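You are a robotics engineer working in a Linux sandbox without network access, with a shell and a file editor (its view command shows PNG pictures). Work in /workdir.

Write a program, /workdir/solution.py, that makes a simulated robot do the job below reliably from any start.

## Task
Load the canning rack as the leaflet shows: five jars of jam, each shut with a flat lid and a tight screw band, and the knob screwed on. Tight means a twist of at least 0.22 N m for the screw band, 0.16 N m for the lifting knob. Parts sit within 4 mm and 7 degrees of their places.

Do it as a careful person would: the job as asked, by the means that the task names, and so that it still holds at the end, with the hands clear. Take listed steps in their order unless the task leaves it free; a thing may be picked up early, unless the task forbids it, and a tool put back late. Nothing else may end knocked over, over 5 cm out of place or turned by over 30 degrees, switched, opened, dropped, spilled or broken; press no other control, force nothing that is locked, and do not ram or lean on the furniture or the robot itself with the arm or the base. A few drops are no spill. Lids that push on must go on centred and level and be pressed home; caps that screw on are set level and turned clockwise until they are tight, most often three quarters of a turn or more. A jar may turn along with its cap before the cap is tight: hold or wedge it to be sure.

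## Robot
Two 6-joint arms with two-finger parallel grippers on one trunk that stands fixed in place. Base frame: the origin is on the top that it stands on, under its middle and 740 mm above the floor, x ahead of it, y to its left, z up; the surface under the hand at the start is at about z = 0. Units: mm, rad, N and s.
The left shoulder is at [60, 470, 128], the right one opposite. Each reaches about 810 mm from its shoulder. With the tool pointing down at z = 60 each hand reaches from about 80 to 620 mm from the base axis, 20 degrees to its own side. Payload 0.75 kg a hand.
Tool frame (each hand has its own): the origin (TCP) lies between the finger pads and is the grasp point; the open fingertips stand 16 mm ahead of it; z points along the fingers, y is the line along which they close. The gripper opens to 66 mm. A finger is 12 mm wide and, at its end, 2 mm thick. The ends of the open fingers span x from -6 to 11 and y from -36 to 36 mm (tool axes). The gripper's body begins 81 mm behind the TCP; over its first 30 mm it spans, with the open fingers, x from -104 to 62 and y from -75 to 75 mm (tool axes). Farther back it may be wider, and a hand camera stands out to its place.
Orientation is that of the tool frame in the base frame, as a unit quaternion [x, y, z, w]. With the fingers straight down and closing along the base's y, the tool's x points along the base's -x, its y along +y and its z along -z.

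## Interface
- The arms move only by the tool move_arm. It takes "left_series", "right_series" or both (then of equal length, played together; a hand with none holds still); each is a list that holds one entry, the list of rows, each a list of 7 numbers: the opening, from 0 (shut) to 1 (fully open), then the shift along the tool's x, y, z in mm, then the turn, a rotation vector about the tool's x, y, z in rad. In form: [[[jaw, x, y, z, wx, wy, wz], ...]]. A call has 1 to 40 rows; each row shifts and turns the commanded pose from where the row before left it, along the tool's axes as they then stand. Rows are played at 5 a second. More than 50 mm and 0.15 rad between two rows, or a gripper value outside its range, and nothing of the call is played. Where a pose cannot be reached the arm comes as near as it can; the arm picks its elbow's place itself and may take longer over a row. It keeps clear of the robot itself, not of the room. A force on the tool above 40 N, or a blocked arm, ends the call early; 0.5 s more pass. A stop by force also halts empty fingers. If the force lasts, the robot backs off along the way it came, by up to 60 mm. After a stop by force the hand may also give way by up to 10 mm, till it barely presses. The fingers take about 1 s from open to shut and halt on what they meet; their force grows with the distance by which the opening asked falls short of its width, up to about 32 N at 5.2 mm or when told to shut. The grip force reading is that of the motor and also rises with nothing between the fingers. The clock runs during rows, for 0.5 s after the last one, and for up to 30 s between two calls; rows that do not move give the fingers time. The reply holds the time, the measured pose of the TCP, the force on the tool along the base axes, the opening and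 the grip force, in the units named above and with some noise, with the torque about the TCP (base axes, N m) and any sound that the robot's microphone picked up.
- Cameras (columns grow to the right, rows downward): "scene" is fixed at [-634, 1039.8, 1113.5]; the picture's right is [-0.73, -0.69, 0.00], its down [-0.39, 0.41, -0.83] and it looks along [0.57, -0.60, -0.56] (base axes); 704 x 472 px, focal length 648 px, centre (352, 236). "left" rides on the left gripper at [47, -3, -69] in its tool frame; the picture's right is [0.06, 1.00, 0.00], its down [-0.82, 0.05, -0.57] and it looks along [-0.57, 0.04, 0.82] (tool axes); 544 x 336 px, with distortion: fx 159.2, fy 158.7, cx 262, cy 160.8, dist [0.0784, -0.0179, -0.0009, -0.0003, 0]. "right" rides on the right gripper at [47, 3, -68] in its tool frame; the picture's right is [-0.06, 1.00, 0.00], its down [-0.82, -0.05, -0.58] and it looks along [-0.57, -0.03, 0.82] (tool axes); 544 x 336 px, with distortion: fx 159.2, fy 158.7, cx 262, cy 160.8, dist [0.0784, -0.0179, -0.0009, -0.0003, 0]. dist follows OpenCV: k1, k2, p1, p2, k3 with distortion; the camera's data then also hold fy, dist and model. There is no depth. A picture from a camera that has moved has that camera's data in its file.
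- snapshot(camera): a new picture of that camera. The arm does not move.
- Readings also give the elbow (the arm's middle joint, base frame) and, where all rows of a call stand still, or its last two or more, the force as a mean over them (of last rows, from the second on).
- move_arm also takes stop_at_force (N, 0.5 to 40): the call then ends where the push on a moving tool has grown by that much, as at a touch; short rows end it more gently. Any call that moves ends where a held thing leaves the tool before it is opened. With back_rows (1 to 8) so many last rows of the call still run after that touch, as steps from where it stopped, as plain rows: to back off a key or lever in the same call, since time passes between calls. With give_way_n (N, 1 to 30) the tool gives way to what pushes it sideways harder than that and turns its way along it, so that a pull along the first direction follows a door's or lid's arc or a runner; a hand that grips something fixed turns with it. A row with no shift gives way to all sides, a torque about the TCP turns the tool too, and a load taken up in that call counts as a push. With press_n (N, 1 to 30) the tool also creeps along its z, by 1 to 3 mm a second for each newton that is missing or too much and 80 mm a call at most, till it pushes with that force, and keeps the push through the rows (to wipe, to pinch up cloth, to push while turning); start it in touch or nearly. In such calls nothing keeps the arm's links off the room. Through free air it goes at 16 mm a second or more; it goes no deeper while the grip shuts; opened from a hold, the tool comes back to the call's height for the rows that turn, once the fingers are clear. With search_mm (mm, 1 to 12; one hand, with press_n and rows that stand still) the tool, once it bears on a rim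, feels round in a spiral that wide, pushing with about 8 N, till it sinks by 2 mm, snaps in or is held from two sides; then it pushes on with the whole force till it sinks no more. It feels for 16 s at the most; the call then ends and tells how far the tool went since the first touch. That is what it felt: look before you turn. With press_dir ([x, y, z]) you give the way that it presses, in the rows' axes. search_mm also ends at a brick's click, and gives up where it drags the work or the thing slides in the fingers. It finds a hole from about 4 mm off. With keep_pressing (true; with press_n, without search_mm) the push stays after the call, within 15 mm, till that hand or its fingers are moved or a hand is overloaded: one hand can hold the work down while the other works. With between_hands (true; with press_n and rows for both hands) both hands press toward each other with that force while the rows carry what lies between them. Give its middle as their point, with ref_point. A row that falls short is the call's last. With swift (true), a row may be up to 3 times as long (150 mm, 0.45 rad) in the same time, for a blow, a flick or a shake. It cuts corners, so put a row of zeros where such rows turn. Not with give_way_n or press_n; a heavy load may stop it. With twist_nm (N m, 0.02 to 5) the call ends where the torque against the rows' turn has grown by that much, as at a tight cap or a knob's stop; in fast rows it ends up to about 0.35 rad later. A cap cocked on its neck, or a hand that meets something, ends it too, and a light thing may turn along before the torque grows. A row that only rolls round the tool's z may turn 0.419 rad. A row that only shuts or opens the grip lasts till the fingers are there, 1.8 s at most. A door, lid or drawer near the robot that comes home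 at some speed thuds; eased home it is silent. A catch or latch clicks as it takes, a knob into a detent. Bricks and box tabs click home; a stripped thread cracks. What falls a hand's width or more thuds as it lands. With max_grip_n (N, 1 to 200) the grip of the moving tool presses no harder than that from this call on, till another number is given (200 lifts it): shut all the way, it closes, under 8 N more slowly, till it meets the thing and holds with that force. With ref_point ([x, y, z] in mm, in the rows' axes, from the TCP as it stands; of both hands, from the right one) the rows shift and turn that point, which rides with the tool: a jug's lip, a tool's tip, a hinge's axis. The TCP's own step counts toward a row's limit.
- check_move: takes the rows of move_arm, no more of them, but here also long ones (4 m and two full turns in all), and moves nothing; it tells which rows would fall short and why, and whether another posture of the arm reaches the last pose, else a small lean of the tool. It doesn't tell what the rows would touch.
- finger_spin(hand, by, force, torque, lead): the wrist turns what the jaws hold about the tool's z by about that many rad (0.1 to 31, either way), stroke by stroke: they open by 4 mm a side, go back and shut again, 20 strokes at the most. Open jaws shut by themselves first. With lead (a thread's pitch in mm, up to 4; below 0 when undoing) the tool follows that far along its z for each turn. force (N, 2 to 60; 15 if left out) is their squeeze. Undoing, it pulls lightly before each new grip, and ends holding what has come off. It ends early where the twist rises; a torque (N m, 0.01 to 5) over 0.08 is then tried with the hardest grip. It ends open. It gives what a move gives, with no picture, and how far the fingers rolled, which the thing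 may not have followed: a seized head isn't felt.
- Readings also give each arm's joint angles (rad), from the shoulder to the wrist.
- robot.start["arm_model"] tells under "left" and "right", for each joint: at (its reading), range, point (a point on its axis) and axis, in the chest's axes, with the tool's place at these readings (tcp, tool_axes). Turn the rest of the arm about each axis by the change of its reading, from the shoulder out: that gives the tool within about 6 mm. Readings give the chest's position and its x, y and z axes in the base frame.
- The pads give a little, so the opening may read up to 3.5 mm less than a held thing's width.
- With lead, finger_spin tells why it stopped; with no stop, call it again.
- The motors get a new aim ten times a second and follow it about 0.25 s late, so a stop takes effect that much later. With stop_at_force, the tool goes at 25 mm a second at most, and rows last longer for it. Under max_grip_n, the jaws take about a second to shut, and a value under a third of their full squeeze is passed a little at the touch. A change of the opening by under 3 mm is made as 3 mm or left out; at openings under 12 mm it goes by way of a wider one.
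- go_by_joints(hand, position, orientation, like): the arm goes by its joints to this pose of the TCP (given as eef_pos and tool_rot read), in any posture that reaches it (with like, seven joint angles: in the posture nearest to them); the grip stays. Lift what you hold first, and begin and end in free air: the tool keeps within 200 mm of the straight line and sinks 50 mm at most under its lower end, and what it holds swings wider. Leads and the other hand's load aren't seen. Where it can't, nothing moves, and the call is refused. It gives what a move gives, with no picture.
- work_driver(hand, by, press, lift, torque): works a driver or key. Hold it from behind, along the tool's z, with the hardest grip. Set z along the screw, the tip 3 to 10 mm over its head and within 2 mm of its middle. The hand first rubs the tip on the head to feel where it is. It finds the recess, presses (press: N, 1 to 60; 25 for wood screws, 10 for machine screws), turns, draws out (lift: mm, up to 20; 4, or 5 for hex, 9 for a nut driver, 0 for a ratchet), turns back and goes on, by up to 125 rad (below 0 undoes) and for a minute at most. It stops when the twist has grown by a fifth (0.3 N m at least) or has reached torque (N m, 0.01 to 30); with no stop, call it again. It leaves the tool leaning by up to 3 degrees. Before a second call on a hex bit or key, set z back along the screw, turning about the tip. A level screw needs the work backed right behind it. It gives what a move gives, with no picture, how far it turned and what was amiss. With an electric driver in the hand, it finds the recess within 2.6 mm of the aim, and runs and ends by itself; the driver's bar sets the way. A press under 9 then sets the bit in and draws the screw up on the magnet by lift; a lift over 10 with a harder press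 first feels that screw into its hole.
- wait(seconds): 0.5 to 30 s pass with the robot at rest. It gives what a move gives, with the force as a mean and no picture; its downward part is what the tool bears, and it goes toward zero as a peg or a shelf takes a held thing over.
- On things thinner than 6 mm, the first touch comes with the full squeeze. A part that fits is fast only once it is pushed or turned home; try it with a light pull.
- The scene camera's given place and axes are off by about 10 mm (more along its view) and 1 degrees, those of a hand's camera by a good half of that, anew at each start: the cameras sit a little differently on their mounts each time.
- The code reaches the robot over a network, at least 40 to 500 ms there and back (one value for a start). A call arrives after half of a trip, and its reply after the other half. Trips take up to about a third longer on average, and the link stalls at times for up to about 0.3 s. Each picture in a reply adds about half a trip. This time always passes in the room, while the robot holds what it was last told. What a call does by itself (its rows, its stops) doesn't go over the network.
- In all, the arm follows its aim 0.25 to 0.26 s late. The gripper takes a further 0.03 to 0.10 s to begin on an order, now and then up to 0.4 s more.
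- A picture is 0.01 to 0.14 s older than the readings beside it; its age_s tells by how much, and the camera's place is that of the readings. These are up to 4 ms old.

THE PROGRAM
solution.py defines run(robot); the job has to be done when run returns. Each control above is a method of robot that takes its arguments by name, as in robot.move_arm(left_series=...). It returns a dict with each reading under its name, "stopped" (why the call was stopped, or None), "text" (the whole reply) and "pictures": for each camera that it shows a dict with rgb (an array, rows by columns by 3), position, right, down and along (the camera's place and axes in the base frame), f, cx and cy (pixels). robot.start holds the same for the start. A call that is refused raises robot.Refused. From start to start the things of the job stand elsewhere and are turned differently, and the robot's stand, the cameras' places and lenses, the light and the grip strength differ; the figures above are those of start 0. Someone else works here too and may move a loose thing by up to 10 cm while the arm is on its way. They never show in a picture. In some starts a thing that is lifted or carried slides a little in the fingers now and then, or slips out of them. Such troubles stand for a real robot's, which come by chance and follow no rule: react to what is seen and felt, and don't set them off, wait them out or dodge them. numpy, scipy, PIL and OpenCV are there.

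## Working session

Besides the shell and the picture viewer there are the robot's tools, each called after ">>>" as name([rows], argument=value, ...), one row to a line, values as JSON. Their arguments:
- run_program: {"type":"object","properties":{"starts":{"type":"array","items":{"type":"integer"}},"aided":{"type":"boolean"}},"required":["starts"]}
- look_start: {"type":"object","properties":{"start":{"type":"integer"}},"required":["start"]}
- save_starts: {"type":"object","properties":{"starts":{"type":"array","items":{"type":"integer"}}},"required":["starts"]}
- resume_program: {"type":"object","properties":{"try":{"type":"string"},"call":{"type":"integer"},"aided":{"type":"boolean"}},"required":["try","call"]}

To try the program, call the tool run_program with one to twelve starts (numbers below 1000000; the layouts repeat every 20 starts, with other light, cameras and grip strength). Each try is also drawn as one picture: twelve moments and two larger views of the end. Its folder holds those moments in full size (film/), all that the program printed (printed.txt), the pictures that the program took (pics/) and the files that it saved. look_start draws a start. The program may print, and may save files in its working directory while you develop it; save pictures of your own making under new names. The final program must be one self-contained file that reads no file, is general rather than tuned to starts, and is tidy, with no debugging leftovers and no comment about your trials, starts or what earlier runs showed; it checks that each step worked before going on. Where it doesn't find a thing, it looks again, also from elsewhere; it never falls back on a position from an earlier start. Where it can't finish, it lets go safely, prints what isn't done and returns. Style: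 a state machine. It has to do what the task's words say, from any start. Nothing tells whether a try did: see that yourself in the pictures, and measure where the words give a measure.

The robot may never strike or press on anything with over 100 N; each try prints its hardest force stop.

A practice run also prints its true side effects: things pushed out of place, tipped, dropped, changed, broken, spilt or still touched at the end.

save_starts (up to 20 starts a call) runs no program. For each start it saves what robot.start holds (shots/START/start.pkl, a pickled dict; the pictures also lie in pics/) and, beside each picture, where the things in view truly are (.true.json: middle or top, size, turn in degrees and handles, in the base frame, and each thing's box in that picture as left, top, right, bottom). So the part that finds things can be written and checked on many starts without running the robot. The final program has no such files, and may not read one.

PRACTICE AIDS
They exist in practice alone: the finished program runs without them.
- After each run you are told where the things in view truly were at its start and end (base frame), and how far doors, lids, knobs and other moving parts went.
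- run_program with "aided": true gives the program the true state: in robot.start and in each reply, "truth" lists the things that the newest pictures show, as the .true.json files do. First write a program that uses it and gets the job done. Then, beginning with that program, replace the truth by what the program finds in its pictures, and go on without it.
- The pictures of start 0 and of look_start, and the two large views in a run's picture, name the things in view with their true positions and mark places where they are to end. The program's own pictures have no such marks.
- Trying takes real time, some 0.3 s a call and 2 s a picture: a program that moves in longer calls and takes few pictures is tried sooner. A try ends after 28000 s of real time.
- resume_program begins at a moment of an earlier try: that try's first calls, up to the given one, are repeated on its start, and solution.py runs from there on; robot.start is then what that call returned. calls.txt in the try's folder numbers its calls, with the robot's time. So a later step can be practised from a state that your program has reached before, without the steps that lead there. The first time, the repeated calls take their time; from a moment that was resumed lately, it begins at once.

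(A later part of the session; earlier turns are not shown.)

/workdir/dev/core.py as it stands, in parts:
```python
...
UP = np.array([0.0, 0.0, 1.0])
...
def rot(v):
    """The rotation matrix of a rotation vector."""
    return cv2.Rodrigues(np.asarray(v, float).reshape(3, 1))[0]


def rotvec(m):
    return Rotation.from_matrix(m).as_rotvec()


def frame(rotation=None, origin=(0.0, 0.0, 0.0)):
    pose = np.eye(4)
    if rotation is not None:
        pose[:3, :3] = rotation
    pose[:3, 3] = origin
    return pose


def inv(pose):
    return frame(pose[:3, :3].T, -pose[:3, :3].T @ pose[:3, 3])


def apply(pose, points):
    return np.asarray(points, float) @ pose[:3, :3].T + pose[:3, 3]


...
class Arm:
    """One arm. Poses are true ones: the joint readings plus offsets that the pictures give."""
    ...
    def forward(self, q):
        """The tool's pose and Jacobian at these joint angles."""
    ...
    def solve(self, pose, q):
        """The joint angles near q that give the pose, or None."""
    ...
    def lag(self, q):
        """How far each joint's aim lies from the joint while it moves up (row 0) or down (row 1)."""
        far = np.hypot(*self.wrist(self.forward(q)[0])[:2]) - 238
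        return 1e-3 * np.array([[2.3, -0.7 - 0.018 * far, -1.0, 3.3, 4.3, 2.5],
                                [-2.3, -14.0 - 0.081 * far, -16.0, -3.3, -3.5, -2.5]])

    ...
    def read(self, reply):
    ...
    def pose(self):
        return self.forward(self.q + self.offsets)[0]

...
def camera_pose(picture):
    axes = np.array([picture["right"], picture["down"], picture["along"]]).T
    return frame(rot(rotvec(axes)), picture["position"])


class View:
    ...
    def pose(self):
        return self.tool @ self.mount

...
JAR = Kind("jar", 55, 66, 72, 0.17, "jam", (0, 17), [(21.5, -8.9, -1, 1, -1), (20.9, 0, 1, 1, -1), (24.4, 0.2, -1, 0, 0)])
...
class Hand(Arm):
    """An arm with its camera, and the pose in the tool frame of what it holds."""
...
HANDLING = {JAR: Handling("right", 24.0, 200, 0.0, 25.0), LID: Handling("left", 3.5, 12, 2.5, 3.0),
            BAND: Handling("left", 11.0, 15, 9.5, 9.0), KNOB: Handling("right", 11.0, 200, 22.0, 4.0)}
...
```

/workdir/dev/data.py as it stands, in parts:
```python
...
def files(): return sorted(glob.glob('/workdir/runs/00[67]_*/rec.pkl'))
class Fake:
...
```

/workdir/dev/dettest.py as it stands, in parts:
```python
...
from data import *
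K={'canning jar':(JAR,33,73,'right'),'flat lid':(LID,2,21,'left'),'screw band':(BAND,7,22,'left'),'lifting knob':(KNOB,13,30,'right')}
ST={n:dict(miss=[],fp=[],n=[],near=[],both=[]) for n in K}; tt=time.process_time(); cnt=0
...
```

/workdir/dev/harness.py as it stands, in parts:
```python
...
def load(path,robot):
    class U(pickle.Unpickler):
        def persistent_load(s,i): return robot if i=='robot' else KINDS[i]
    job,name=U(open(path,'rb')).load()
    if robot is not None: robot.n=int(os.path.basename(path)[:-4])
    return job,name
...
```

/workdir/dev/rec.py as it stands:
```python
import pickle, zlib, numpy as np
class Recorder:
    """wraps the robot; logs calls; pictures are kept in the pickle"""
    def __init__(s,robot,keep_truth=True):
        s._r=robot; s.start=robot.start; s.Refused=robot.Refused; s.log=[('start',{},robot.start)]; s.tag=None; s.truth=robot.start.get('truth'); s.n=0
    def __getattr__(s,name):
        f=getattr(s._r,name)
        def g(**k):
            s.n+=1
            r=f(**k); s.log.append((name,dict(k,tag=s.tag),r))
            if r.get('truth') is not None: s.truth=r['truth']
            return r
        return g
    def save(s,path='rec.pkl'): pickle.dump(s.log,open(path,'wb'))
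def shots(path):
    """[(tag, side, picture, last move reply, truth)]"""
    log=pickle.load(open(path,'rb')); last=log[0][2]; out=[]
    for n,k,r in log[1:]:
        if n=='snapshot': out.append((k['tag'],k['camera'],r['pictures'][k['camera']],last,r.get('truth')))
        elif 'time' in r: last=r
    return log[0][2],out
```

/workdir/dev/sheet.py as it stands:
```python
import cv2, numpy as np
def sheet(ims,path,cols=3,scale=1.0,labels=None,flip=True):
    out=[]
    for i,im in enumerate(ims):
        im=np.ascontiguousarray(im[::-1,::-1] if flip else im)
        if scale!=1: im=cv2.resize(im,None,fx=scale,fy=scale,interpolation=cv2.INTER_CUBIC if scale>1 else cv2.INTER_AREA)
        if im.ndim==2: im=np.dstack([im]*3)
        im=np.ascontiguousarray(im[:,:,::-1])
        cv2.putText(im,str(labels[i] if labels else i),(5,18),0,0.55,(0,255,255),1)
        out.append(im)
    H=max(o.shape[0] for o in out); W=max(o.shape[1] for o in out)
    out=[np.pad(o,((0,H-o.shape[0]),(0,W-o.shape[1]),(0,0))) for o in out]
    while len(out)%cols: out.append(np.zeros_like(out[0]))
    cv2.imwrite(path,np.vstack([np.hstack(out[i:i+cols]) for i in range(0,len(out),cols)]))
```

```bash
cd /workdir; cut -c1-150 runs/016_start43/printed.txt | grep -v -e '] plan' -e '] find' -e guess -e '] pick' -e '] inspect' -e ' at \[' | sed -n '48,190p'
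```

```text
    down [-0.44  0.95  0.45  0.   -0.    0.  ] [0.5, 1.0, 5.8]
    placed [ 200.1 -104.    72.2] [0.03 0.56 0.22 0.01 0.02] 0.93 1.00
[156] sight_rims lid 4 t=254
    look jar [270.8 -64.3  72.9] [ 0.13 -1.01  0.92  0.01  0.01] 0.93
    look jar [255.   15.9  72.7] [-0.47 -0.21  0.67  0.01  0.01] 0.85
    look jar [173.8  25.4  72.8] [ 0.34 -1.8   0.79  0.    0.02] 0.97
    look jar [139.1 -47.7  73.2] [-1.31 -1.44  1.21  0.01  0.01] 0.89
    look jar [ 198.6 -103.9   73.3] [-1.46  0.15  1.32 -0.    0.01] 0.94
    near [294.1 235.6  20.8] [ 0.   -0.02  1.  ] 1.00 1.00 0.16
    held [ 1.5 -0.1 13.8] [-0.1  -0.01 -0.99] 0.80 was [ 2.7  0.  11.8] [-0.16 -0.   -0.99]
[187] place lid 4 t=298
    TROUBLE the lid's place can't be reached
    over 7.0 [-0.03  0.07 -0.85]
    down [-0.71 -0.26 -0.05 -0.    0.   -0.  ] [0.3, 0.7, 7.9]
    near [378.1 232.2  21. ] [ 0.   -0.01  1.  ] 0.99 1.00 0.16
    held [-1.4  0.  11.6] [-0.13 -0.   -0.99] 0.96 was [-0.4  0.  10.4] [-0.14  0.   -0.99]
[205] place lid 4 t=324
    TROUBLE the lid's place can't be reached
    over 5.0 [0.3  0.08 0.11]
    down [ 0.6  -0.61 -0.24 -0.   -0.    0.  ] [0.1, 0.2, 9.2]
    near [374.8 150.4  20.9] [ 0.   -0.01  1.  ] 0.87 1.00 0.16
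    held [ 0.2 -0.  12.7] [-0.15 -0.01 -0.99] 0.88 was [ 1.5  0.  11.9] [-0.16 -0.01 -0.99]
[224] place lid 4 t=352
    held [ 0.2  0.2 13.3] [-0.12 -0.01 -0.99] 0.88 was [ 0.2 -0.  12.7] [-0.15 -0.01 -0.99]
    rack 34 35 [-1.07 -0.64  1.27  0.   -0.    0.  ]
    over 2.5 [ 0.41 -0.98 -0.79]
    down [-0.7  -0.46  0.91 -0.01 -0.   -0.  ] [5.5, -26.7, 2.1]
    placed [ 197.6 -100.2   77.4] [-1.    3.64  1.61 -0.03 -0.02] 0.66 0.97
    near [290.5 154.1  21.3] [ 0.02 -0.01  1.  ] 0.83 1.00 0.08
    TROUBLE the left arm stopped on its way: stopped in row 4 (left hand): the held thing left the tool; the commanded pose is now the measured one
    near [378.8 231.8  21.2] [ 0.01 -0.02  1.  ] 1.00 1.00 0.08
    held [-0.1 -0.  12.6] [-0.07 -0.   -1.  ] 0.94 was [ 1.2  0.  11.7] [-0.08 -0.01 -1.  ]
[257] place lid 0 t=402
    held [ 0.7 -0.4 11.7] [-0.08 -0.02 -1.  ] 0.80 was [-0.1 -0.  12.6] [-0.07 -0.   -1.  ]
    rack 45 65 [-1.15 -0.74  0.31 -0.    0.   -0.  ]
    over 2.5 [ 1.27 -0.05 -0.28]
    down [-1.3  -0.43  2.38 -0.01  0.    0.  ] [9.6, -21.2, 3.6]
    placed [269.5 -62.1  77.1] [-1.23  2.15  1.7  -0.03  0.  ] 0.79 1.00
    near [295.3 149.2  21.2] [0.03 0.02 1.  ] 0.87 1.00 0.0
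    held [ 1.1 -0.1 12.9] [ 0.    0.01 -1.  ] 0.98 was [ 1.9  0.  12.4] [ 0.    0.01 -1.  ]
[278] place lid 3 t=432
    held [ 1.1 -0.  13.9] [ 0.05  0.03 -1.  ] 0.78 was [ 1.1 -0.1 12.9] [ 0.    0.01 -1.  ]
    rack 50 79 [-1.18 -1.06  0.77  0.    0.   -0.  ]
    over 2.5 [ 0.34  1.22 -5.46]
    down [ 0.28 -1.12  2.89 -0.01 -0.01  0.  ] [-1.7, 14.2, -1.1]
    placed [136.7 -47.2  75.4] [-2.35  0.55 -0.35 -0.   -0.  ] 0.48 1.00
    near [292.9 234.5  20.8] [ 0.02 -0.01  1.  ] 0.99 1.00 0.0
    held [-0.9 -0.1 13. ] [ 0.02 -0.01 -1.  ] 0.96 was [ 0.1  0.  12.3] [ 0.01  0.   -1.  ]
[299] place lid 1 t=463
    held [-1.1  0.2 13.5] [ 0.04 -0.   -1.  ] 0.72 was [-0.9 -0.1 13. ] [ 0.02 -0.01 -1.  ]
    rack 34 44 [-0.49 -0.93  0.05  0.   -0.   -0.  ]
    over 2.5 [-0.43 -0.3   1.13]
    down [-1.96  1.11 -0.28  0.    0.01 -0.  ] [3.2, -9.7, 10.3]
    placed [253.1  16.5  76.8] [-1.88  0.63  1.65 -0.01 -0.01] 0.54 1.00
    near [457.  147.6  20.5] [-0.01  0.03  1.  ] 0.87 1.00 0.0
    held [ 3.2  0.  12.7] [ 0.01  0.01 -1.  ] 0.94 was [ 3.   0.  12.7] [-0.  0. -1.]
[320] place lid 2 t=495
    held [ 3.7  0.2 11.8] [ 0.01  0.01 -1.  ] 0.63 was [ 3.2  0.  12.7] [ 0.01  0.01 -1.  ]
    held [ 3.7  0.1 11.7] [ 0.01 -0.02 -1.  ] 0.58 was [ 3.2  0.  12.7] [ 0.01  0.01 -1.  ]
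    rack 19 14 [-0.94 -1.13  0.54 -0.   -0.   -0.  ]
    over 2.5 [-1.24  1.24 -1.56]
    down [ 0.48 -0.27  0.08 -0.   -0.    0.  ] [-0.1, 0.6, 5.3]
    placed [172.8  26.3  75.3] [-0.98  0.91  0.01 -0.01  0.01] 0.52 1.00
    near [298.  317.5  22.2] [ 0.   -0.01  1.  ] 0.88 1.00 0.16
    held [ 1.  -0.1  4.6] [-0.17 -0.   -0.99] 0.96 was [2.  0.  5.4] [-0.16  0.   -0.99]
[341] place band 4 t=525
    held [ 0.8 -0.   5.3] [-0.16 -0.   -0.99] 0.90 was [ 1.  -0.1  4.6] [-0.17 -0.   -0.99]
    rack 20 30 [-1.77 -0.32  0.76 -0.    0.   -0.  ]
    over 2.5 [ 0.68 -0.3  -1.68]
    down [ 0.85 -1.09  9.59 -0.01  0.    0.  ] [4.8, -18.4, 5.2]
    held [0.9 0.1 4.7] [-0.18  0.   -0.98] 0.81 was [ 0.8 -0.   5.3] [-0.16 -0.   -0.99]
    over 7.0 [-0.44  0.2  -1.84]
    down [ 2.52 -2.45  5.34 -0.02 -0.01 -0.  ] [1.5, -8.6, 11.3]
    held [ 0.4 -0.2  3.7] [-0.2  -0.03 -0.98] 0.85 was [0.9 0.1 4.7] [-0.18  0.   -0.98]
    over 2.5 [-0.57 -0.44  0.25]
    down [ 0.39 -2.33 -0.98  0.    0.01  0.  ] [-0.1, -1.6, 6.6]
    placed [ 198.9 -103.5   81.5] [ 0.3   0.32 -1.36 -0.    0.01] 0.83 0.73
    near [382.  313.8  21.6] [-0.01  0.    1.  ] 0.93 1.00 0.08
    held [ 1.4 -0.1  2.9] [-0.09 -0.01 -1.  ] 1.00 was [2.2 0.  3.5] [-0.08 -0.01 -1.  ]
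[374] place band 0 t=578
    held [1.5 0.2 2.7] [-0.09 -0.   -1.  ] 0.79 was [ 1.4 -0.1  2.9] [-0.09 -0.01 -1.  ]
    rack 45 66 [-1.4  -0.43  0.45  0.    0.   -0.  ]
    over 2.5 [-0.7  -0.2   2.24]
    down [ 0.15 -2.42 -0.48 -0.    0.   -0.  ] [-0.5, 0.7, 7.4]
    placed [269.1 -66.1  80.9] [-1.71 -1.86 -1.51 -0.   -0.  ] 0.81 0.88
    near [384.5 443.   20.6] [0.04 0.27 0.96] 1.00 1.00 0.0
    near [384.4 443.1  21.1] [0.02 0.26 0.96] 0.91 0.85 0.0
    held [4.4 0.1 3.8] [-0.06  0.02 -1.  ] 0.80 was [4.6 0.  4.1] [-0.01  0.   -1.  ]
[397] place band 3 t=613
    held [4.4 0.1 4.9] [-0.04  0.02 -1.  ] 0.75 was [4.4 0.1 3.8] [-0.06  0.02 -1.  ]
    rack 44 64 [-0.95 -1.09  0.72 -0.    0.   -0.  ]
    over 2.5 [ 0.72  2.58 -1.77]
    down [-0.24 -3.66  4.88 -0.02 -0.   -0.  ] [1.4, -7.7, 11.8]
    held [5.2 0.4 3.3] [-0.02  0.01 -1.  ] 0.70 was [4.4 0.1 4.9] [-0.04  0.02 -1.  ]
    over 2.5 [ 1.37  0.56 -2.07]
    down [-0.06 -1.47  6.6  -0.01 -0.   -0.  ] [0.9, -0.2, 11.0]
    held [5.9 0.4 3.1] [ 0.06  0.   -1.  ] 0.76 was [5.2 0.4 3.3] [-0.02  0.01 -1.  ]
    over 5.0 [0.17 0.14 1.66]
    down [ 0.08 -1.15  1.07 -0.   -0.01 -0.  ] [-0.4, -2.6, 8.1]
    placed [140.  -48.   84.7] [ 0.86 -0.24  2.01  0.22 -0.24] 0.60 0.00
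    near [500.2 277.5  22.7] [ 0.   -0.01  1.  ] 0.93 0.80 0.0
    near [499.9 277.3  22. ] [ 0.02 -0.01  1.  ] 0.89 0.80 0.0
    held [3.4 0.2 3.1] [-0.01  0.01 -1.  ] 0.88 was [3.  0.  5.2] [-0. -0. -1.]
[434] place band 1 t=668
    held [ 3.4 -0.1  4. ] [-0.01  0.   -1.  ] 0.76 was [3.4 0.2 3.1] [-0.01  0.01 -1.  ]
    rack 23 27 [-1.46 -0.75 -0.1  -0.    0.   -0.  ]
    over 2.5 [-0.17  0.39 -0.49]
    down [ 1.03 -1.32  5.91 -0.01 -0.    0.01] [-1.2, 3.9, 8.2]
    held [3.5 0.  3.7] [ 0.05  0.   -1.  ] 0.57 was [ 3.4 -0.1  4. ] [-0.01  0.   -1.  ]
    held [3.6 0.  3.7] [ 0.05 -0.   -1.  ] 0.57 was [ 3.4 -0.1  4. ] [-0.01  0.   -1.  ]
    over 5.0 [-0.   -0.08 -0.03]
    down [ 0.13  0.13  2.66 -0.01 -0.01  0.01] [0.8, -2.9, 6.1]
    placed [253.3  17.6  86.9] [-1.61  1.67  4.72 -0.05 -0.03] 0.83 0.95
    near [302.2 400.1  22.5] [0.03 0.   1.  ] 0.98 0.99 0.0
    held [3.4 0.1 4.8] [-0.02 -0.01 -1.  ] 0.93 was [3.6 0.  5.3] [-0. -0. -1.]
[461] place band 2 t=709
    held [3.4 0.1 5.3] [-0.01 -0.01 -1.  ] 0.76 was [3.4 0.1 4.8] [-0.02 -0.01 -1.  ]
    rack 12 0 [-0.54 -1.28  0.55  0.    0.   -0.  ]
    over 3.5 [-0.18  0.05 -0.92]
    down [ 1.14 -0.54 -0.04 -0.   -0.01  0.  ] [3.1, -8.0, 9.2]
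    placed [174.1  24.4  82.5] [ 0.32 -0.95  0.18  0.01 -0.04] 0.73 0.93
[472] run_down band 4 t=727
    look band [ 196.6 -102.5   81.6] [-3.48  1.57  0.06  0.01 -0.01] 0.81
    sweep 1.7902741232225545 3.4000000000000004
    stroke True 55.0 0.07 [ 1.13 -1.23 -1.92]
    stroke True 55.8 0.12 [ 2.06 -4.22 -3.84]
    stroke True 55.9 0.16 [ 1.66 -2.96 -1.54]
    after [ 197.9 -105.7   75.5] [ 1.29 -3.27 -6.02 -0.    0.01] 0.82
[495] run_down band 0 t=775
    look band [267.5 -65.1  82.8] [-3.12 -1.84  1.32  0.01 -0.03] 0.67
    sweep 1.7957633101290447 3.4000000000000004
    stroke True 55.1 0.07 [ 1.77 -1.46 -2.46]
    stroke True 55.9 0.08 [ 3.38 -1.45 -2.44]
    stroke True 55.6 0.08 [ 3.26 -1.   -0.99]
    after [268.5 -66.4  75.1] [ 0.98 -1.24 -7.73 -0.02  0.02] 0.89
[515] run_down band 3 t=816
    look band [141.6 -51.   80. ] [ 1.18 -4.68 -1.53 -0.02 -0.1 ] 0.49
    look band [143.6 -52.1  83.9] [ 3.24 -5.82  2.42 -0.08 -0.05] 0.43
    TROUBLE a band doesn't show
[524] run_down band 3 t=832
    look band [142.6 -50.2  81.7] [ 2.24 -3.94  0.22 -0.05 -0.11] 0.48
    look band [142.3 -51.8  82.4] [ 1.94 -5.47  0.86 -0.09 -0.09] 0.58
    TROUBLE a band doesn't show
```

```bash
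cd /workdir; cat > dev/lagdata.py <<'E'
import sys; sys.path.insert(0,'/workdir/dev')
from data import *
def lagdata(f,side):
    """per move call: (call, tag, aim before, aim, q before, q, nrows, ok)"""
    log=pickle.load(open(f,'rb')); st=log[0][2]; a=Arm(Fake(st),side); cmd=None; out=[]; aim=None
    cmd=a.forward(a.aim)[0]; aim=a.aim.copy(); t0=0
    for i,(n,k,r) in enumerate(log[1:],1):
        if n=='go_by_joints' and k['hand']==side:
            cmd=frame(Rotation.from_quat(k['orientation']).as_matrix(),k['position']); a.read(r); aim=a.solve(cmd,np.delete(k['like'],2))
        if n!='move_arm': continue
        q0=a.q.copy(); a.read(r)
        if side+'_series' not in k: continue
        aim0=aim.copy(); prev=aim.copy(); way=np.zeros(6)
        for row in k[side+'_series'][0]:
            cmd=cmd@frame(rot(row[4:]),row[1:4]); s=a.solve(cmd,aim)
            if s is not None: way=np.where(np.abs(s-aim)>3e-4,np.sign(s-aim),way); aim=s
        ok=not r['stopped']
        out.append(dict(i=i,tag=k['tag'],aim0=aim0,aim=aim.copy(),q0=q0,q=a.q.copy(),n=len(k[side+'_series'][0]),ok=ok,way=way,t=r['time'],model=a.lag(a.q),pos=a.pose[:3,3],F=r[side+'_contact_force']))
        if not ok: break
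    return out,a
if __name__=='__main__':
    D,a=lagdata(sys.argv[1],sys.argv[2]); np.set_printoptions(precision=1,suppress=True,linewidth=220,formatter={'float':lambda v:'%6.1f'%v})
    for d in D:
        if int(sys.argv[3])<=d['i']<=int(sys.argv[4]): print(d['i'],d['tag'][:5],'n%2d'%d['n'],'daim',np.clip((d['aim']-d['aim0'])*1e3,-999,999)[:5],'dq',np.clip((d['q']-d['q0'])*1e3,-999,999)[:5],'lag',((d['aim']-d['q'])*1e3)[:5],d['pos'])
    print(D[-1]['i'],D[-1]['model']*1e3)
E
python3 dev/lagdata.py runs/016_start43/rec.pkl left 213 236
```

```text
213 recov n 5 daim [   2.9  -12.4   -7.5   -4.5    0.5] dq [  -1.3   -0.2   -1.1    1.4   -1.5] lag [  -3.3  -14.1   -9.1    7.6   -3.1] [ 383.9  225.1   33.2]
214 recov n 8 daim [  -2.0 -177.2 -202.9    3.7  363.0] dq [  -1.4 -170.0 -189.3    9.0  355.6] lag [  -3.9  -21.3  -22.6    2.3    4.3] [ 383.1  226.3  147.1]
216 find n 4 daim [ 152.0  181.8 -217.6  -10.8   50.4] dq [ 144.7  168.5 -217.9   -7.3   47.1] lag [   3.3   -7.7  -21.4   -1.2    7.5] [ 382.3  145.3  144.9]
218 pick n 5 daim [ -18.2  105.0  129.3   54.3 -194.1] dq [ -16.1  103.2  116.9   50.7 -186.4] lag [   1.2   -5.8   -9.1    2.4   -0.2] [ 381.1  144.2   66.9]
220 pick n 6 daim [  29.1   30.7   75.0  -54.7 -141.1] dq [  26.2   34.2   66.1  -50.9 -136.7] lag [   4.1   -9.3   -0.2   -1.4   -4.7] [ 379.4  139.9   36.3]
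221 pick n 3 daim [  -5.5  -27.1    7.0    8.5   -3.8] dq [   0.0   -1.3    9.2    9.2   -4.9] lag [  -1.4  -35.1   -2.4   -2.1   -3.6] [ 376.9  140.5   34.4]
222 pick n 3 daim [   0.0    0.0    0.0    0.0    0.0] dq [  -0.1   -0.6   -0.1    2.4    0.2] lag [  -1.3  -34.5   -2.3   -4.5   -3.8] [ 376.7  140.3   34.7]
223 pick n 6 daim [  -0.4  -76.7  -85.6  -12.1  153.3] dq [  -0.1  -71.5  -76.2  -16.8  148.5] lag [  -1.6  -39.7  -11.6    0.2    0.9] [ 379.9  141.6   85.0]
225 place n 3 daim [   0.5  -65.5 -120.9    7.3  185.9] dq [   1.5  -71.6 -117.9    1.8  184.4] lag [  -2.6  -33.6  -14.6    5.8    2.4] [ 378.6  142.5  148.9]
226 place n10 daim [ 541.0  556.5 -869.8   13.1  284.1] dq [ 538.1  546.3 -899.2   19.1  303.9] lag [   0.3  -23.5   14.8   -0.2  -17.4] [ 193.3 -112.6  151.4]
228 place n 4 daim [  -5.3  100.5  -58.3  -14.1   50.8] dq [  -6.1   96.6  -48.5  -10.3   40.1] lag [   1.1  -19.6    5.1   -4.0   -6.7] [ 198.9 -111.5  108.5]
229 place n 3 daim [   9.0  -35.2   43.9    8.6  -31.0] dq [   5.9   -0.0   33.2    5.5  -25.9] lag [   4.2  -54.8   15.7   -0.9  -11.8] [ 194.2 -111.8   98.3]
230 place n 3 daim [  -5.3   -2.3    5.6   -9.2   -4.9] dq [  -1.3   -3.5    6.8   -5.8   -4.8] lag [   0.2  -53.6   14.5   -4.3  -12.0] [ 196.1 -111.2   98.4]
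231 place n 3 daim [  -0.0    0.1    4.6    9.0   -5.4] dq [  -1.6   -1.2    0.4    6.0    0.1] lag [   1.8  -52.3   18.7   -1.3  -17.4] [ 195.9 -111.2   98.9]
232 place n 3 daim [   4.9   34.6    6.1   -9.2   -7.6] dq [   3.2    4.5    4.5   -7.2  -11.6] lag [   3.5  -22.3   20.3   -3.3  -13.4] [ 195.7 -112.6   95.1]
233 place n 4 daim [  -5.5  -37.9   26.5   10.0  -20.3] dq [  -0.1  -11.9   35.4    5.1  -27.6] lag [  -1.9  -48.3   11.4    1.6   -6.1] [ 194.6 -112.1   91.3]
234 place n 5 daim [   3.3   10.1   -0.3   -2.2   -3.3] dq [   3.1   -4.4    9.0   -0.0   -8.6] lag [  -1.8  -33.8    2.1   -0.6   -0.8] [ 192.8 -112.7   91.2]
235 place n 6 daim [   1.0 -150.4   87.9   -0.5  -72.9] dq [   0.3 -140.4   90.4   -2.2  -69.0] lag [  -1.0  -43.8   -0.4    1.1   -4.7] [ 192.6 -110.9  147.0]
244 [[   2.3   -3.2   -1.0    3.3    4.3    2.5]
 [  -2.3  -25.1  -16.0   -3.3   -3.5   -2.5]]
```

```bash
cd /workdir; grep -n -B3 -A8 -e TROUBLE runs/016_start42/printed.txt | cut -c1-170 | head -70; python3 - <<'E'
import sys; sys.path.insert(0,'/workdir/dev')
from data import *
import glob
for f in sorted(glob.glob('/workdir/runs/016*/rec.pkl')):
    log=pickle.load(open(f,'rb')); last=log[0][2]
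    for i,(n,k,r) in enumerate(log):
        if r.get('stopped') or r.get('sound'):
            s='left' if 'left_series' in k else 'right'
            print(f[-10:-8],i,k.get('tag'),r.get('stopped') and r['stopped'][:70],r.get('sound'),last.get(s+'_eef_pos'),r.get(s+'_eef_pos'),r.get(s+'_width'))
        if 'left_eef_pos' in r: last=r
E
```

```text
73-[142] place jar 4 t=247
74-    held [ 2.2  0.5 -8.5] [ 0.01  0.01 -1.  ] 0.89 was [ 2.2  0.3 -8.3] [ 0.01  0.02 -1.  ]
75-    rack 14 1 [-0.82  0.05  0.06  0.   -0.    0.  ]
76:    TROUBLE the rack doesn't show
77-    over 3.5 [-0.22 -0.1  -0.31]
78-    down [ 0.06  0.02  0.1  -0.    0.    0.  ] [-0.4, -0.8, 4.7]
79-[155] plan jar 4 t=271
80-[155] find jar 4 t=271
81-    guess [ 436.9  -265.24   69.18] [-0.36  0.07  0.93] 0.4976521408447425
82-    guess [ 404.92 -399.02   76.31] [ 0.07 -0.35  0.93] 0.802957302295229
83-[163] pick jar 4 t=282
84-    near [ 405.3 -401.6   69.5] [ 0.04 -0.32  0.95] 0.95 1.00 0.0
--
87-[169] place jar 4 t=292
88-    held [ 2.3  0.1 -8.9] [ 0.    0.02 -1.  ] 0.88 was [ 2.1 -0.  -8.5] [ 0.01  0.02 -1.  ]
89-    rack 14 1 [-1.07  0.03  0.17  0.   -0.    0.  ]
90:    TROUBLE the rack doesn't show
91-    over 3.5 [0.09 0.17 0.23]
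92-    down [ 1.2   0.62  0.49  0.   -0.01  0.  ] [-0.7, 0.0, 1.9]
93-[182] plan jar 4 t=315
94-[182] find jar 4 t=315
95-    guess [ 405.59 -398.79   76.06] [ 0.06 -0.36  0.93] 0.803198221459302
96-[188] pick jar 4 t=326
97-    near [ 406.3 -401.6   69.7] [ 0.03 -0.32  0.95] 0.94 1.00 0.0
98-    at [ 0.52  0.65  0.52  0.   -0.    0.  ]
--
173-[310] pick lid 2 t=520
174-    near [479.1 101.9  19. ] [0.01 0.03 1.  ] 0.87 0.97 0.0
175-    at [ 1.19 -0.21  1.8  -0.   -0.01 -0.  ]
176:    TROUBLE the left fingers shut to 0 mm on a thing of 50 mm
177-[319] plan lid 2 t=540
178-[319] find lid 2 t=540
179-    guess [508.55  91.47  19.7 ] [-0.11 -0.07  0.99] None
180-    guess [561.52 169.31  20.63] [-0.07  0.    1.  ] -0.940098851678453
181-    guess [515.52  90.75  14.7 ] [-0.   -0.03  1.  ] None
182-    guess [509.12  93.21  18.86] [ 0.05 -0.02  1.  ] None
183-    guess [506.16 101.3   15.32] [ 0.   -0.04  1.  ] None
184:    TROUBLE no loose lid is to be seen within reach
185-[337] plan lid 2 t=580
186-[337] find lid 2 t=580
187-    guess [509.02  91.29  20.21] [-0.08 -0.07  0.99] None
188-    guess [546.7   32.08  16.44] [0.25 0.01 0.97] None
189-    guess [507.37  95.39  19.93] [0.05 0.07 1.  ] None
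190-    guess [506.85  99.79  13.9 ] [ 0.01 -0.03  1.  ] None
191:    TROUBLE no loose lid is to be seen within reach
192-[353] plan lid 2 t=613
193-[353] find lid 2 t=613
194-    guess [508.72  90.88  19.7 ] [-0.09 -0.07  0.99] None
195-    guess [507.9   94.49  19.38] [0.02 0.05 1.  ] None
196-    guess [555.97 181.31  21.99] [-0.06  0.11  0.99] -0.9271356361219394
197-    guess [514.62  90.9   13.64] [-0.01 -0.01  1.  ] None
198-    guess [505.56 101.55  15.12] [-0.01 -0.03  1.  ] None
199:    TROUBLE no loose lid is to be seen within reach
200-[371] end [2, 2, 1, 2, 2] 0
201-
202-
203-
204-                                                                                                                                                                      
43 244 pick stopped in row 4 (left hand): the held thing left the tool; the comman None [296.4, 140.1, 37.9] [292.9, 147.0, 69.3] 19.4
47 64 place stopped in row 3 (right hand): the held thing left the tool; the comma None [231.1, -218.2, 115.3] [231.0, -218.4, 177.0] 0.0
51 115 find stopped in row 18 (right hand): the arm was blocked (upper arm on some None [272.2, -59.1, 147.4] [207.2, -317.9, 172.1] 66.1
51 141 find stopped in row 10 (right hand): the arm was blocked (upper arm on some None [185.4, -245.9, 230.0] [203.1, -325.7, 159.8] 65.9
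54 195 place stopped in row 6 (right hand): the force on the tool passed its limit  None [144.7, -62.1, 89.3] [141.0, -65.0, 69.2] 50.3
54 200 place stopped in row 9 (right hand): the force on the tool passed its limit  None [143.2, -62.8, 93.8] [145.8, -61.9, 73.8] 50.1
54 215 place stopped in row 7 (right hand): the force on the tool passed its limit  None [141.6, -63.1, 88.7] [142.2, -60.5, 86.2] 50.1
54 223 place stopped in row 7 (right hand): the force on the tool passed its limit  None [142.0, -61.1, 86.7] [143.2, -57.4, 86.0] 50.1
54 265 place stopped in row 6 (right hand): the force on the tool passed its limit  None [143.8, -59.1, 89.2] [139.9, -62.0, 69.0] 50.3
54 295 place stopped in row 8 (right hand): the force on the tool passed its limit  None [142.1, -56.8, 89.4] [147.4, -56.2, 73.5] 50.1
54 341 place stopped in row 5 (right hand): the force on the tool passed its limit  None [144.2, -57.5, 87.1] [140.7, -60.2, 69.5] 50.4
```

```bash
cd /workdir; python3 - <<'E'
import sys; sys.path.insert(0,'/workdir/dev')
from data import *
import glob
log=pickle.load(open('runs/016_start51/rec.pkl','rb'))
for i in (115,141): r=log[i][2]; print(r['stopped'],r['right_elbow'],r['right_joint angles'],r['right_eef_pos'],r['right_contact_force'])
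for f in sorted(glob.glob('/workdir/runs/016*/rec.pkl'))+files():
    log=pickle.load(open(f,'rb')); E=np.array([r['right_elbow'] for n,k,r in log if 'right_elbow' in r]); L=np.array([r['left_elbow'] for n,k,r in log if 'left_elbow' in r])
    print(f[-10:-8],E[E[:,1].argmin()],L[L[:,1].argmax()],[r['stopped'][:60] for n,k,r in log if r.get('stopped') and 'blocked' in r['stopped']])
def T(r,name,c): return [(t['centre'],t['tilt']) for t in r.get('truth') or [] if t['name']==name and np.linalg.norm(np.array(t['centre'][:2])-c)<60]
log=pickle.load(open('runs/016_start42/rec.pkl','rb'))
for i in range(308,322): n,k,r=log[i]; print(i,n,r.get('left_eef_pos'),r.get('left_width'),T(r,'flat lid',(470,105)))
ims=[log[i][2]['pictures']['left']['rgb'] for i in range(310,322) if log[i][0]=='snapshot'][:2]
log=pickle.load(open('runs/016_start43/rec.pkl','rb'))
for i in range(400,426): n,k,r=log[i]; print(i,n,r.get('left_eef_pos'),r.get('left_width'),T(r,'screw band',(145,-50))[:1],r.get('sound'))
ims+=[log[i][2]['pictures']['left']['rgb'] for i in range(400,426) if log[i][0]=='snapshot']
sheet([m[:270,80:450] for m in ims],'/tmp/s.png',3,1.2)
E
```

```text
stopped in row 18 (right hand): the arm was blocked (upper arm on something outside); the commanded pose is now the measured one [1.8, -530.9, 422.1] [0.808, -0.473, 0.0, 2.213, -0.005, 1.403, -0.058] [207.2, -317.9, 172.1] [-2.0, -4.8, -4.1]
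stopped in row 10 (right hand): the arm was blocked (upper arm on something outside); the commanded pose is now the measured one [-0.0, -531.1, 422.1] [0.794, -0.478, 0.0, 2.258, -0.003, 1.388, -0.049] [203.1, -325.7, 159.8] [-0.5, -1.2, -2.2]
42 [ -27.9 -516.1  417.1] [ -1.1 520.9 423.2] []
43 [ -29.9 -514.1  417. ] [-29. 516. 417.] []
47 [ -45. -552.  403.] [-27.9 514.1 418. ] []
51 [  -0.  -531.1  422.1] [-29.1 515.  417. ] ['stopped in row 18 (right hand): the arm was blocked (upper a', 'stopped in row 10 (right hand): the arm was blocked (upper a']
54 [ -14.  -557.2  411.9] [-28.  515.1 418. ] []
20 [  33.1 -518.   429. ] [  5.9 513.1 425.9] []
21 [  33.2 -517.   428.9] [ 16.  524.2 426.1] []
22 [  34.  -515.8  428.8] [  3.9 514.1 425.1] []
23 [  34.  -515.8  429. ] [  3.2 514.  425. ] []
24 [  32.9 -517.8  429. ] [ -8.1 542.1 417. ] []
25 [ -34.1 -522.1  414.1] [  2.3 516.1 425.1] []
26 [  32.  -519.9  427.9] [  4.9 511.9 426.1] []
27 [ -39.  -545.   406.9] [  6.1 511.9 426. ] []
28 [  33. -517.  429.] [  2.  516.3 425.1] []
29 [  32.9 -517.   428.9] [-72.  533.9 396.1] []
30 [  34.1 -514.9  429.2] [  6.  513.  426.1] []
31 [  33.  -518.   428.9] [ -7.  535.  419.1] []
32 [  33.1 -517.   429.1] [  2.  515.  424.9] []
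33 [  34.  -515.   429.1] [  2. 515. 425.] []
34 [  43.  -538.1  426.1] [ 29.9 526.9 427. ] []
35 [  -8.  -518.9  421.8] [ -0.1 528.  422. ] []
36 [  33. -517.  429.] [-12.  522.  420.8] []
37 [  32.1 -518.   429. ] [  3.7 515.  424.8] []
38 [  30.9 -519.9  428. ] [  5.1 512.9 426.1] []
39 [  34.  -516.1  429. ] [ 26.  516.1 428. ] []
308 snapshot None None [([469.0, 109.0, 19.0], 0)]
309 move_arm [475.2, 116.8, 146.5] 65.9 [([469.0, 109.0, 19.0], 0)]
310 snapshot None None [([469.0, 109.0, 19.0], 0)]
311 move_arm [472.4, 110.6, 67.2] 65.9 [([469.0, 109.0, 19.0], 0)]
312 snapshot None None [([469.0, 109.0, 19.0], 0)]
313 move_arm [471.1, 110.7, 33.5] 65.9 [([469.0, 109.0, 19.0], 0)]
314 move_arm [472.7, 110.4, 36.6] 65.9 [([469.0, 109.0, 19.0], 0)]
315 move_arm [472.4, 108.9, 39.3] 0.0 [([494.0, 95.0, 17.0], 5)]
316 move_arm [472.4, 108.9, 39.6] 0.0 [([494.0, 95.0, 17.0], 7)]
317 move_arm [473.0, 108.4, 40.6] 65.6 [([504.0, 93.0, 11.0], 0)]
318 move_arm [471.9, 109.9, 149.8] 65.6 [([504.0, 93.0, 11.0], 0)]
319 move_arm [472.0, 109.9, 150.3] 65.6 [([504.0, 93.0, 11.0], 0)]
320 move_arm [228.1, 162.6, 232.0] 65.6 [([504.0, 93.0, 11.0], 0)]
321 snapshot None None [([504.0, 93.0, 11.0], 0)]
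400 snapshot None None [([139.0, -45.0, 136.0], 1)] None
401 move_arm [138.9, -60.3, 113.7] 55.9 [([145.0, -46.0, 99.0], 0)] None
402 move_arm [133.1, -61.1, 103.4] 55.9 [([139.0, -46.0, 89.0], 0)] None
403 move_arm [137.4, -60.4, 103.3] 55.9 [([143.0, -45.0, 89.0], 1)] None
404 move_arm [137.5, -61.8, 101.8] 55.9 [([143.0, -47.0, 88.0], 0)] None
405 move_arm [137.6, -58.3, 98.7] 55.9 [([143.0, -43.0, 84.0], 1)] None
406 move_arm [136.4, -64.6, 93.9] 55.2 [([143.0, -49.0, 80.0], 5)] None
407 move_arm [136.6, -65.0, 121.6] 55.2 [([142.0, -50.0, 108.0], 4)] None
408 snapshot None None [([142.0, -50.0, 108.0], 4)] None
409 move_arm [137.3, -61.8, 109.9] 55.2 [([143.0, -46.0, 97.0], 2)] None
410 move_arm [136.6, -60.4, 101.8] 55.2 [([142.0, -45.0, 89.0], 2)] None
411 move_arm [137.0, -60.8, 99.6] 55.2 [([142.0, -45.0, 87.0], 2)] None
412 move_arm [136.3, -62.9, 100.2] 55.2 [([142.0, -47.0, 87.0], 2)] None
413 move_arm [138.2, -61.5, 96.4] 55.2 [([144.0, -45.0, 84.0], 3)] None
414 move_arm [136.7, -63.2, 93.6] 55.1 [([142.0, -47.0, 81.0], 5)] None
415 move_arm [136.8, -61.5, 116.1] 55.1 [([142.0, -46.0, 104.0], 5)] None
416 snapshot None None [([142.0, -46.0, 104.0], 5)] None
417 move_arm [136.2, -63.4, 109.8] 55.1 [([141.0, -47.0, 99.0], 0)] None
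418 move_arm [137.1, -62.6, 100.8] 55.1 [([142.0, -46.0, 90.0], 0)] None
419 move_arm [138.8, -62.5, 101.2] 55.1 [([144.0, -46.0, 90.0], 0)] None
420 move_arm [138.7, -63.7, 86.8] 55.2 [([144.0, -47.0, 76.0], 6)] None
421 move_arm [138.9, -65.1, 89.3] 66.0 [] None
422 move_arm [138.8, -66.0, 145.2] 66.0 [] None
423 snapshot None None [] None
424 move_arm [509.0, 273.6, 147.6] 66.0 [] None
425 snapshot None None [] None
```

View /tmp/s.png

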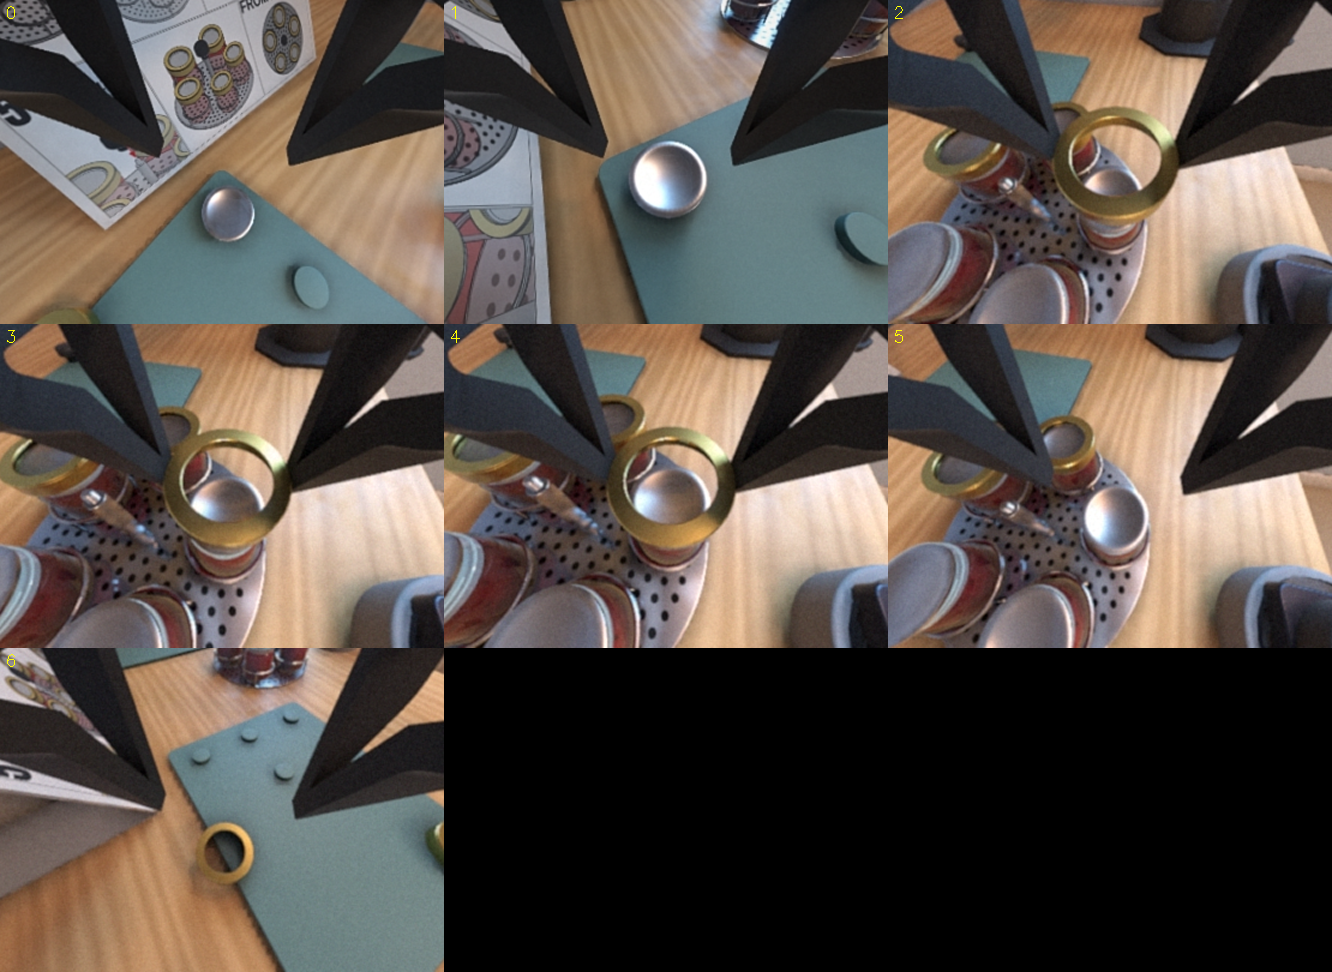

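```bash
cd /workdir; cat > dev/bias.py <<'E'
import sys; sys.path.insert(0,'/workdir/dev')
from data import *
import harness
NAME={'jar':'canning jar','lid':'flat lid','band':'screw band','knob':'lifting knob'}; HALF={'jar':33,'lid':2.5,'band':7.7,'knob':13}
for d in sys.argv[1:]:
    log=pickle.load(open(d+'/rec.pkl','rb')); cks=sorted(glob.glob(d+'/ck/*.pkl'),key=lambda f:int(os.path.basename(f)[:-4]))
    for f,g in zip(cks,cks[1:]):
        job,name=harness.load(f,None)
        if name!='place': continue
        a,b=int(os.path.basename(f)[:-4]),int(os.path.basename(g)[:-4]); end=harness.load(g,None)[0]; h=job.hand; k=job.kind; E=[]; J=[]
        rim=end.rim(end.slots[job.slots.index(job.slot)] if job.slot in job.slots else end.post,h)
        for n,kk,r in log[a+1:b+1]:
            if n!='move_arm' or r[h.side+'_width']>60 or r[h.side+'_width']<20: continue
            h.read(r); c=apply(h.pose@h.held,-HALF[k.name]*UP)
            if np.linalg.norm(c[:2]-rim[:2,3])>6 or c[2]+HALF[k.name]-rim[2,3]-HANDLING[k].rest<HANDLING[k].entry+1: continue
            T=[t['centre'] for t in r['truth'] if t['name']==NAME[k.name]]
            if not T: continue
            t=min(T,key=lambda t:np.linalg.norm(t-c)); E.append(t-c)
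            T=[t['centre'] for t in r['truth'] if t['name']=='canning jar']
            J.append(min(T,key=lambda t:np.linalg.norm(t[:2]-rim[:2,3]))+33*UP-rim[:3,3])
            if len(E)>=5: break
        if E and k is not JAR:
            e=np.mean(E,0)-J[0]; print(d[-2:],k.name,a,'thing',np.mean(E,0),'rim',J[0],'bias in tool',e@h.pose[:3,:3],'held',h.held[:3,3],len(E))
E
python3 dev/bias.py runs/016_start42 runs/016_start43; python3 - <<'E'
import sys; sys.path.insert(0,'/workdir/dev')
from data import *
for s,rg,c in((54,range(168,179),None),(47,range(58,68),None)):
    log=pickle.load(open('runs/016_start%d/rec.pkl'%s,'rb'))
    for i in rg:
        n,k,r=log[i]; print(s,i,n,r.get('time'),r.get('right_eef_pos'),r.get('right_width'),[(t['centre'],t['tilt']) for t in r['truth'] if t['name']=='canning jar' and (t['centre'][0]<150 if s==54 else abs(t['centre'][1]+224)<30 and t['centre'][0]<280)],r.get('sound'))
E
```

```text
42 lid 237 thing [-9.5   2.69 -0.94] rim [-10.34   4.17  -2.3 ] bias in tool [-1.76  0.76 -1.04] held [ 1.28 -0.29 13.17] 4
42 lid 255 thing [-10.32   3.24  -0.23] rim [-10.86   3.16  -1.48] bias in tool [-0.17  0.52 -1.24] held [ 1.94  0.06 11.7 ] 5
42 lid 275 thing [-10.54   2.45  -1.46] rim [-10.39   3.68  -2.87] bias in tool [-1.17 -0.33 -1.44] held [ 3.67 -0.04 10.4 ] 5
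42 lid 296 thing [-10.78   2.94   0.75] rim [-10.79   3.16  -1.25] bias in tool [-0.18 -0.01 -2.01] held [ 3.73  0.11 12.64] 5
43 lid 224 thing [ 3.07  1.18 -0.28] rim [ 5.4  -0.13 -1.32] bias in tool [ 1.69 -1.96 -1.24] held [ 0.19 -0.03 12.74] 5
43 lid 257 thing [ 3.65  0.19 -0.01] rim [ 5.23 -0.71 -0.92] bias in tool [ 1.09 -1.42 -0.96] held [-0.08 -0.   12.59] 4
43 lid 278 thing [ 3.67  1.85 -0.83] rim [ 4.9   0.72 -1.21] bias in tool [ 1.32 -1.04 -0.34] held [ 1.14 -0.07 12.86] 5
43 lid 299 thing [4.14 0.33 0.49] rim [ 6.05  0.09 -0.67] bias in tool [ 1.03 -1.66 -1.12] held [-0.95 -0.08 12.99] 5
43 lid 320 thing [ 3.88  1.41 -0.17] rim [ 5.23  0.61 -0.79] bias in tool [ 1.11 -1.1  -0.62] held [ 3.21  0.01 12.67] 5
43 band 341 thing [ 3.49  0.85 -1.21] rim [ 5.4   0.87 -1.32] bias in tool [-0.34 -1.88 -0.05] held [ 1.01 -0.14  4.62] 5
43 band 374 thing [ 3.67  0.73 -0.08] rim [ 5.23 -0.71 -0.92] bias in tool [ 1.31 -1.6  -0.96] held [ 1.41 -0.09  2.88] 5
43 band 397 thing [ 3.44  1.38 -1.54] rim [ 4.9   0.72 -1.21] bias in tool [ 0.89 -1.35  0.26] held [4.44 0.13 3.78] 5
43 band 434 thing [ 3.82  0.28 -0.85] rim [ 5.05 -0.91 -0.67] bias in tool [ 1.42 -0.97  0.17] held [3.42 0.19 3.15] 5
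43 band 461 thing [ 3.97  1.05 -0.79] rim [ 6.23  0.61 -0.79] bias in tool [ 1.37 -1.85  0.02] held [3.42 0.06 4.83] 5
54 168 snapshot None None None [([116.0, -250.0, 37.0], 12)] None
54 169 move_arm 325.8 [122.0, -243.8, 64.5] 65.7 [([116.0, -250.0, 37.0], 12)] None
54 170 move_arm 327.5 [122.0, -243.7, 64.4] 54.0 [([117.0, -250.0, 37.0], 12)] None
54 171 move_arm 329.5 [122.0, -243.3, 113.8] 54.0 [([116.0, -249.0, 87.0], 11)] None
54 172 snapshot None None None [([116.0, -249.0, 87.0], 11)] None
54 173 move_arm 331.5 [123.5, -244.6, 175.5] 54.0 [([117.0, -250.0, 148.0], 11)] None
54 174 move_arm 334.4 [143.1, -63.5, 172.8] 48.6 [([134.0, -67.0, 140.0], 2)] None
54 175 snapshot None None None [([134.0, -67.0, 140.0], 2)] None
54 176 move_arm 335.9 [143.2, -63.3, 173.0] 48.6 [([134.0, -67.0, 140.0], 2)] None
54 177 move_arm 337.0 [143.2, -63.2, 173.1] 48.6 [([134.0, -67.0, 140.0], 2)] None
54 178 move_arm 339.9 [271.3, -341.2, 170.5] 65.7 [([134.0, -67.0, 39.0], 0)] None
47 58 move_arm 90.5 [234.6, -214.9, 119.5] 65.5 [([233.0, -224.0, 41.0], 0)] None
47 59 snapshot None None None [([233.0, -224.0, 41.0], 0)] None
47 60 move_arm 92.8 [232.6, -217.4, 68.1] 65.5 [([233.0, -224.0, 41.0], 0)] None
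47 61 move_arm 94.5 [232.4, -217.4, 67.3] 53.2 [([234.0, -224.0, 41.0], 0)] None
47 62 move_arm 96.2 [231.1, -218.2, 115.3] 53.2 [([232.0, -225.0, 89.0], 1)] None
47 63 snapshot None None None [([232.0, -225.0, 89.0], 1)] None
47 64 move_arm 98.2 [231.0, -218.4, 177.0] 0.0 [([247.0, -208.0, 41.0], 0)] None
47 65 move_arm 99.0 [231.0, -218.4, 177.0] 0.0 [([247.0, -208.0, 41.0], 0)] None
47 66 move_arm 99.8 [231.0, -218.4, 176.9] 0.0 [([247.0, -208.0, 41.0], 0)] None
47 67 move_arm 101.6 [338.8, -238.0, 173.4] 66.1 [([247.0, -208.0, 41.0], 0)] None
```

```bash
cd /workdir; python3 - <<'E'
import sys; sys.path.insert(0,'/workdir/dev')
from data import *
import harness
for s in (42,43,54):
  log=pickle.load(open('runs/016_start%d/rec.pkl'%s,'rb')); st=log[0][2]
  for side in ('left','right'):
    h=Hand(Fake(st),side); D=[]; D2=[]
    for (n,k,r),(n2,k2,r2) in zip(log,log[1:]):
        if n=='move_arm' and n2=='snapshot' and k2['camera']==side:
            h.read(r); p=h.pose; told=frame(Rotation.from_quat(r[side+'_tool_rot']).as_matrix(),r[side+'_eef_pos'])
            c=camera_pose(r2['pictures'][side])@inv(h.nominal); d=inv(p)@c; D.append(np.r_[d[:3,3],rotvec(d[:3,:3])*1e3]); d=inv(p)@told; D2.append(np.r_[d[:3,3],rotvec(d[:3,:3])*1e3])
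    print(s,side,np.mean(D,0),np.std(D,0),'told',np.mean(D2,0),np.std(D2,0))
print(st['arm_model']['left'])
E
```

```text
42 left [-0.57  0.04 -0.29  1.   -1.33  0.28] [0.67 0.39 0.18 0.84 0.89 0.52] told [-0.02  0.01  0.05 -0.   -0.21 -0.27] [0.09 0.07 0.06 0.73 0.81 0.6 ]
42 right [ 0.27  0.45 -0.29 -0.73 -0.88  0.32] [0.32 0.43 0.21 0.86 0.69 0.62] told [-0.01  0.01  0.06  0.04 -0.22 -0.11] [0.08 0.07 0.08 0.84 0.85 0.68]
43 left [ 0.7  -1.27  0.07  1.01 -1.27 -0.05] [0.41 0.68 0.21 0.5  0.86 0.61] told [ 0.09 -0.03 -0.06 -0.01 -0.18  0.04] [0.09 0.09 0.07 0.85 0.69 0.67]
43 right [-0.87 -0.18  0.   -1.04 -1.    0.63] [0.5  0.34 0.18 0.76 1.11 0.58] told [-0.04  0.04 -0.01  0.29  0.09  0.24] [0.07 0.08 0.07 0.72 0.74 0.71]
54 left [ 0.57 -0.35 -0.    0.3  -0.32  0.39] [0.43 0.23 0.19 0.44 0.5  0.46] told [ 0.01 -0.02 -0.03 -0.11  0.11  0.1 ] [0.08 0.08 0.06 0.75 0.66 0.81]
54 right [-0.38 -0.23  0.15 -0.5   0.16  0.47] [0.23 0.19 0.2  0.6  0.54 0.63] told [ 0.02  0.03 -0.03  0.18  0.03  0.09] [0.09 0.08 0.07 0.75 0.75 0.71]
{'at': [0.88366, 0.16895, 0.0, 1.28212, 0.0007, 1.70571, 0.87912], 'range': [[-3.05433, 3.05433], [-1.81514, 1.22173], [0.0, 0.0], [0.03491, 3.10669], [-3.05433, 3.05433], [-1.8326, 2.19911], [-3.05433, 3.05433]], 'point': [[60.0, 470.0, -48.0], [60.0, 470.0, 0.0], [60.0, 470.0, 0.0], [129.2, 385.6, 285.8], [255.2, 232.1, 309.7], [318.2, 155.4, 321.6], [317.1, 156.5, 216.9]], 'axis': [[0.0, 0.0, -1.0], [0.7731, 0.6343, 0.0], [0.0, 0.0, 0.0], [0.7731, 0.6343, 0.0], [-0.6298, 0.7675, -0.1195], [0.7731, 0.6342, -0.0008], [0.0102, -0.0112, 0.9999]], 'slides': [False, False, False, False, False, False, False], 'tcp': [316.2, 157.6, 121.9], 'tool_axes': [[-0.9999, 0.0037, 0.0094], [0.0038, 0.9999, 0.0112], [-0.0094, 0.0112, -0.9999]]}
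```

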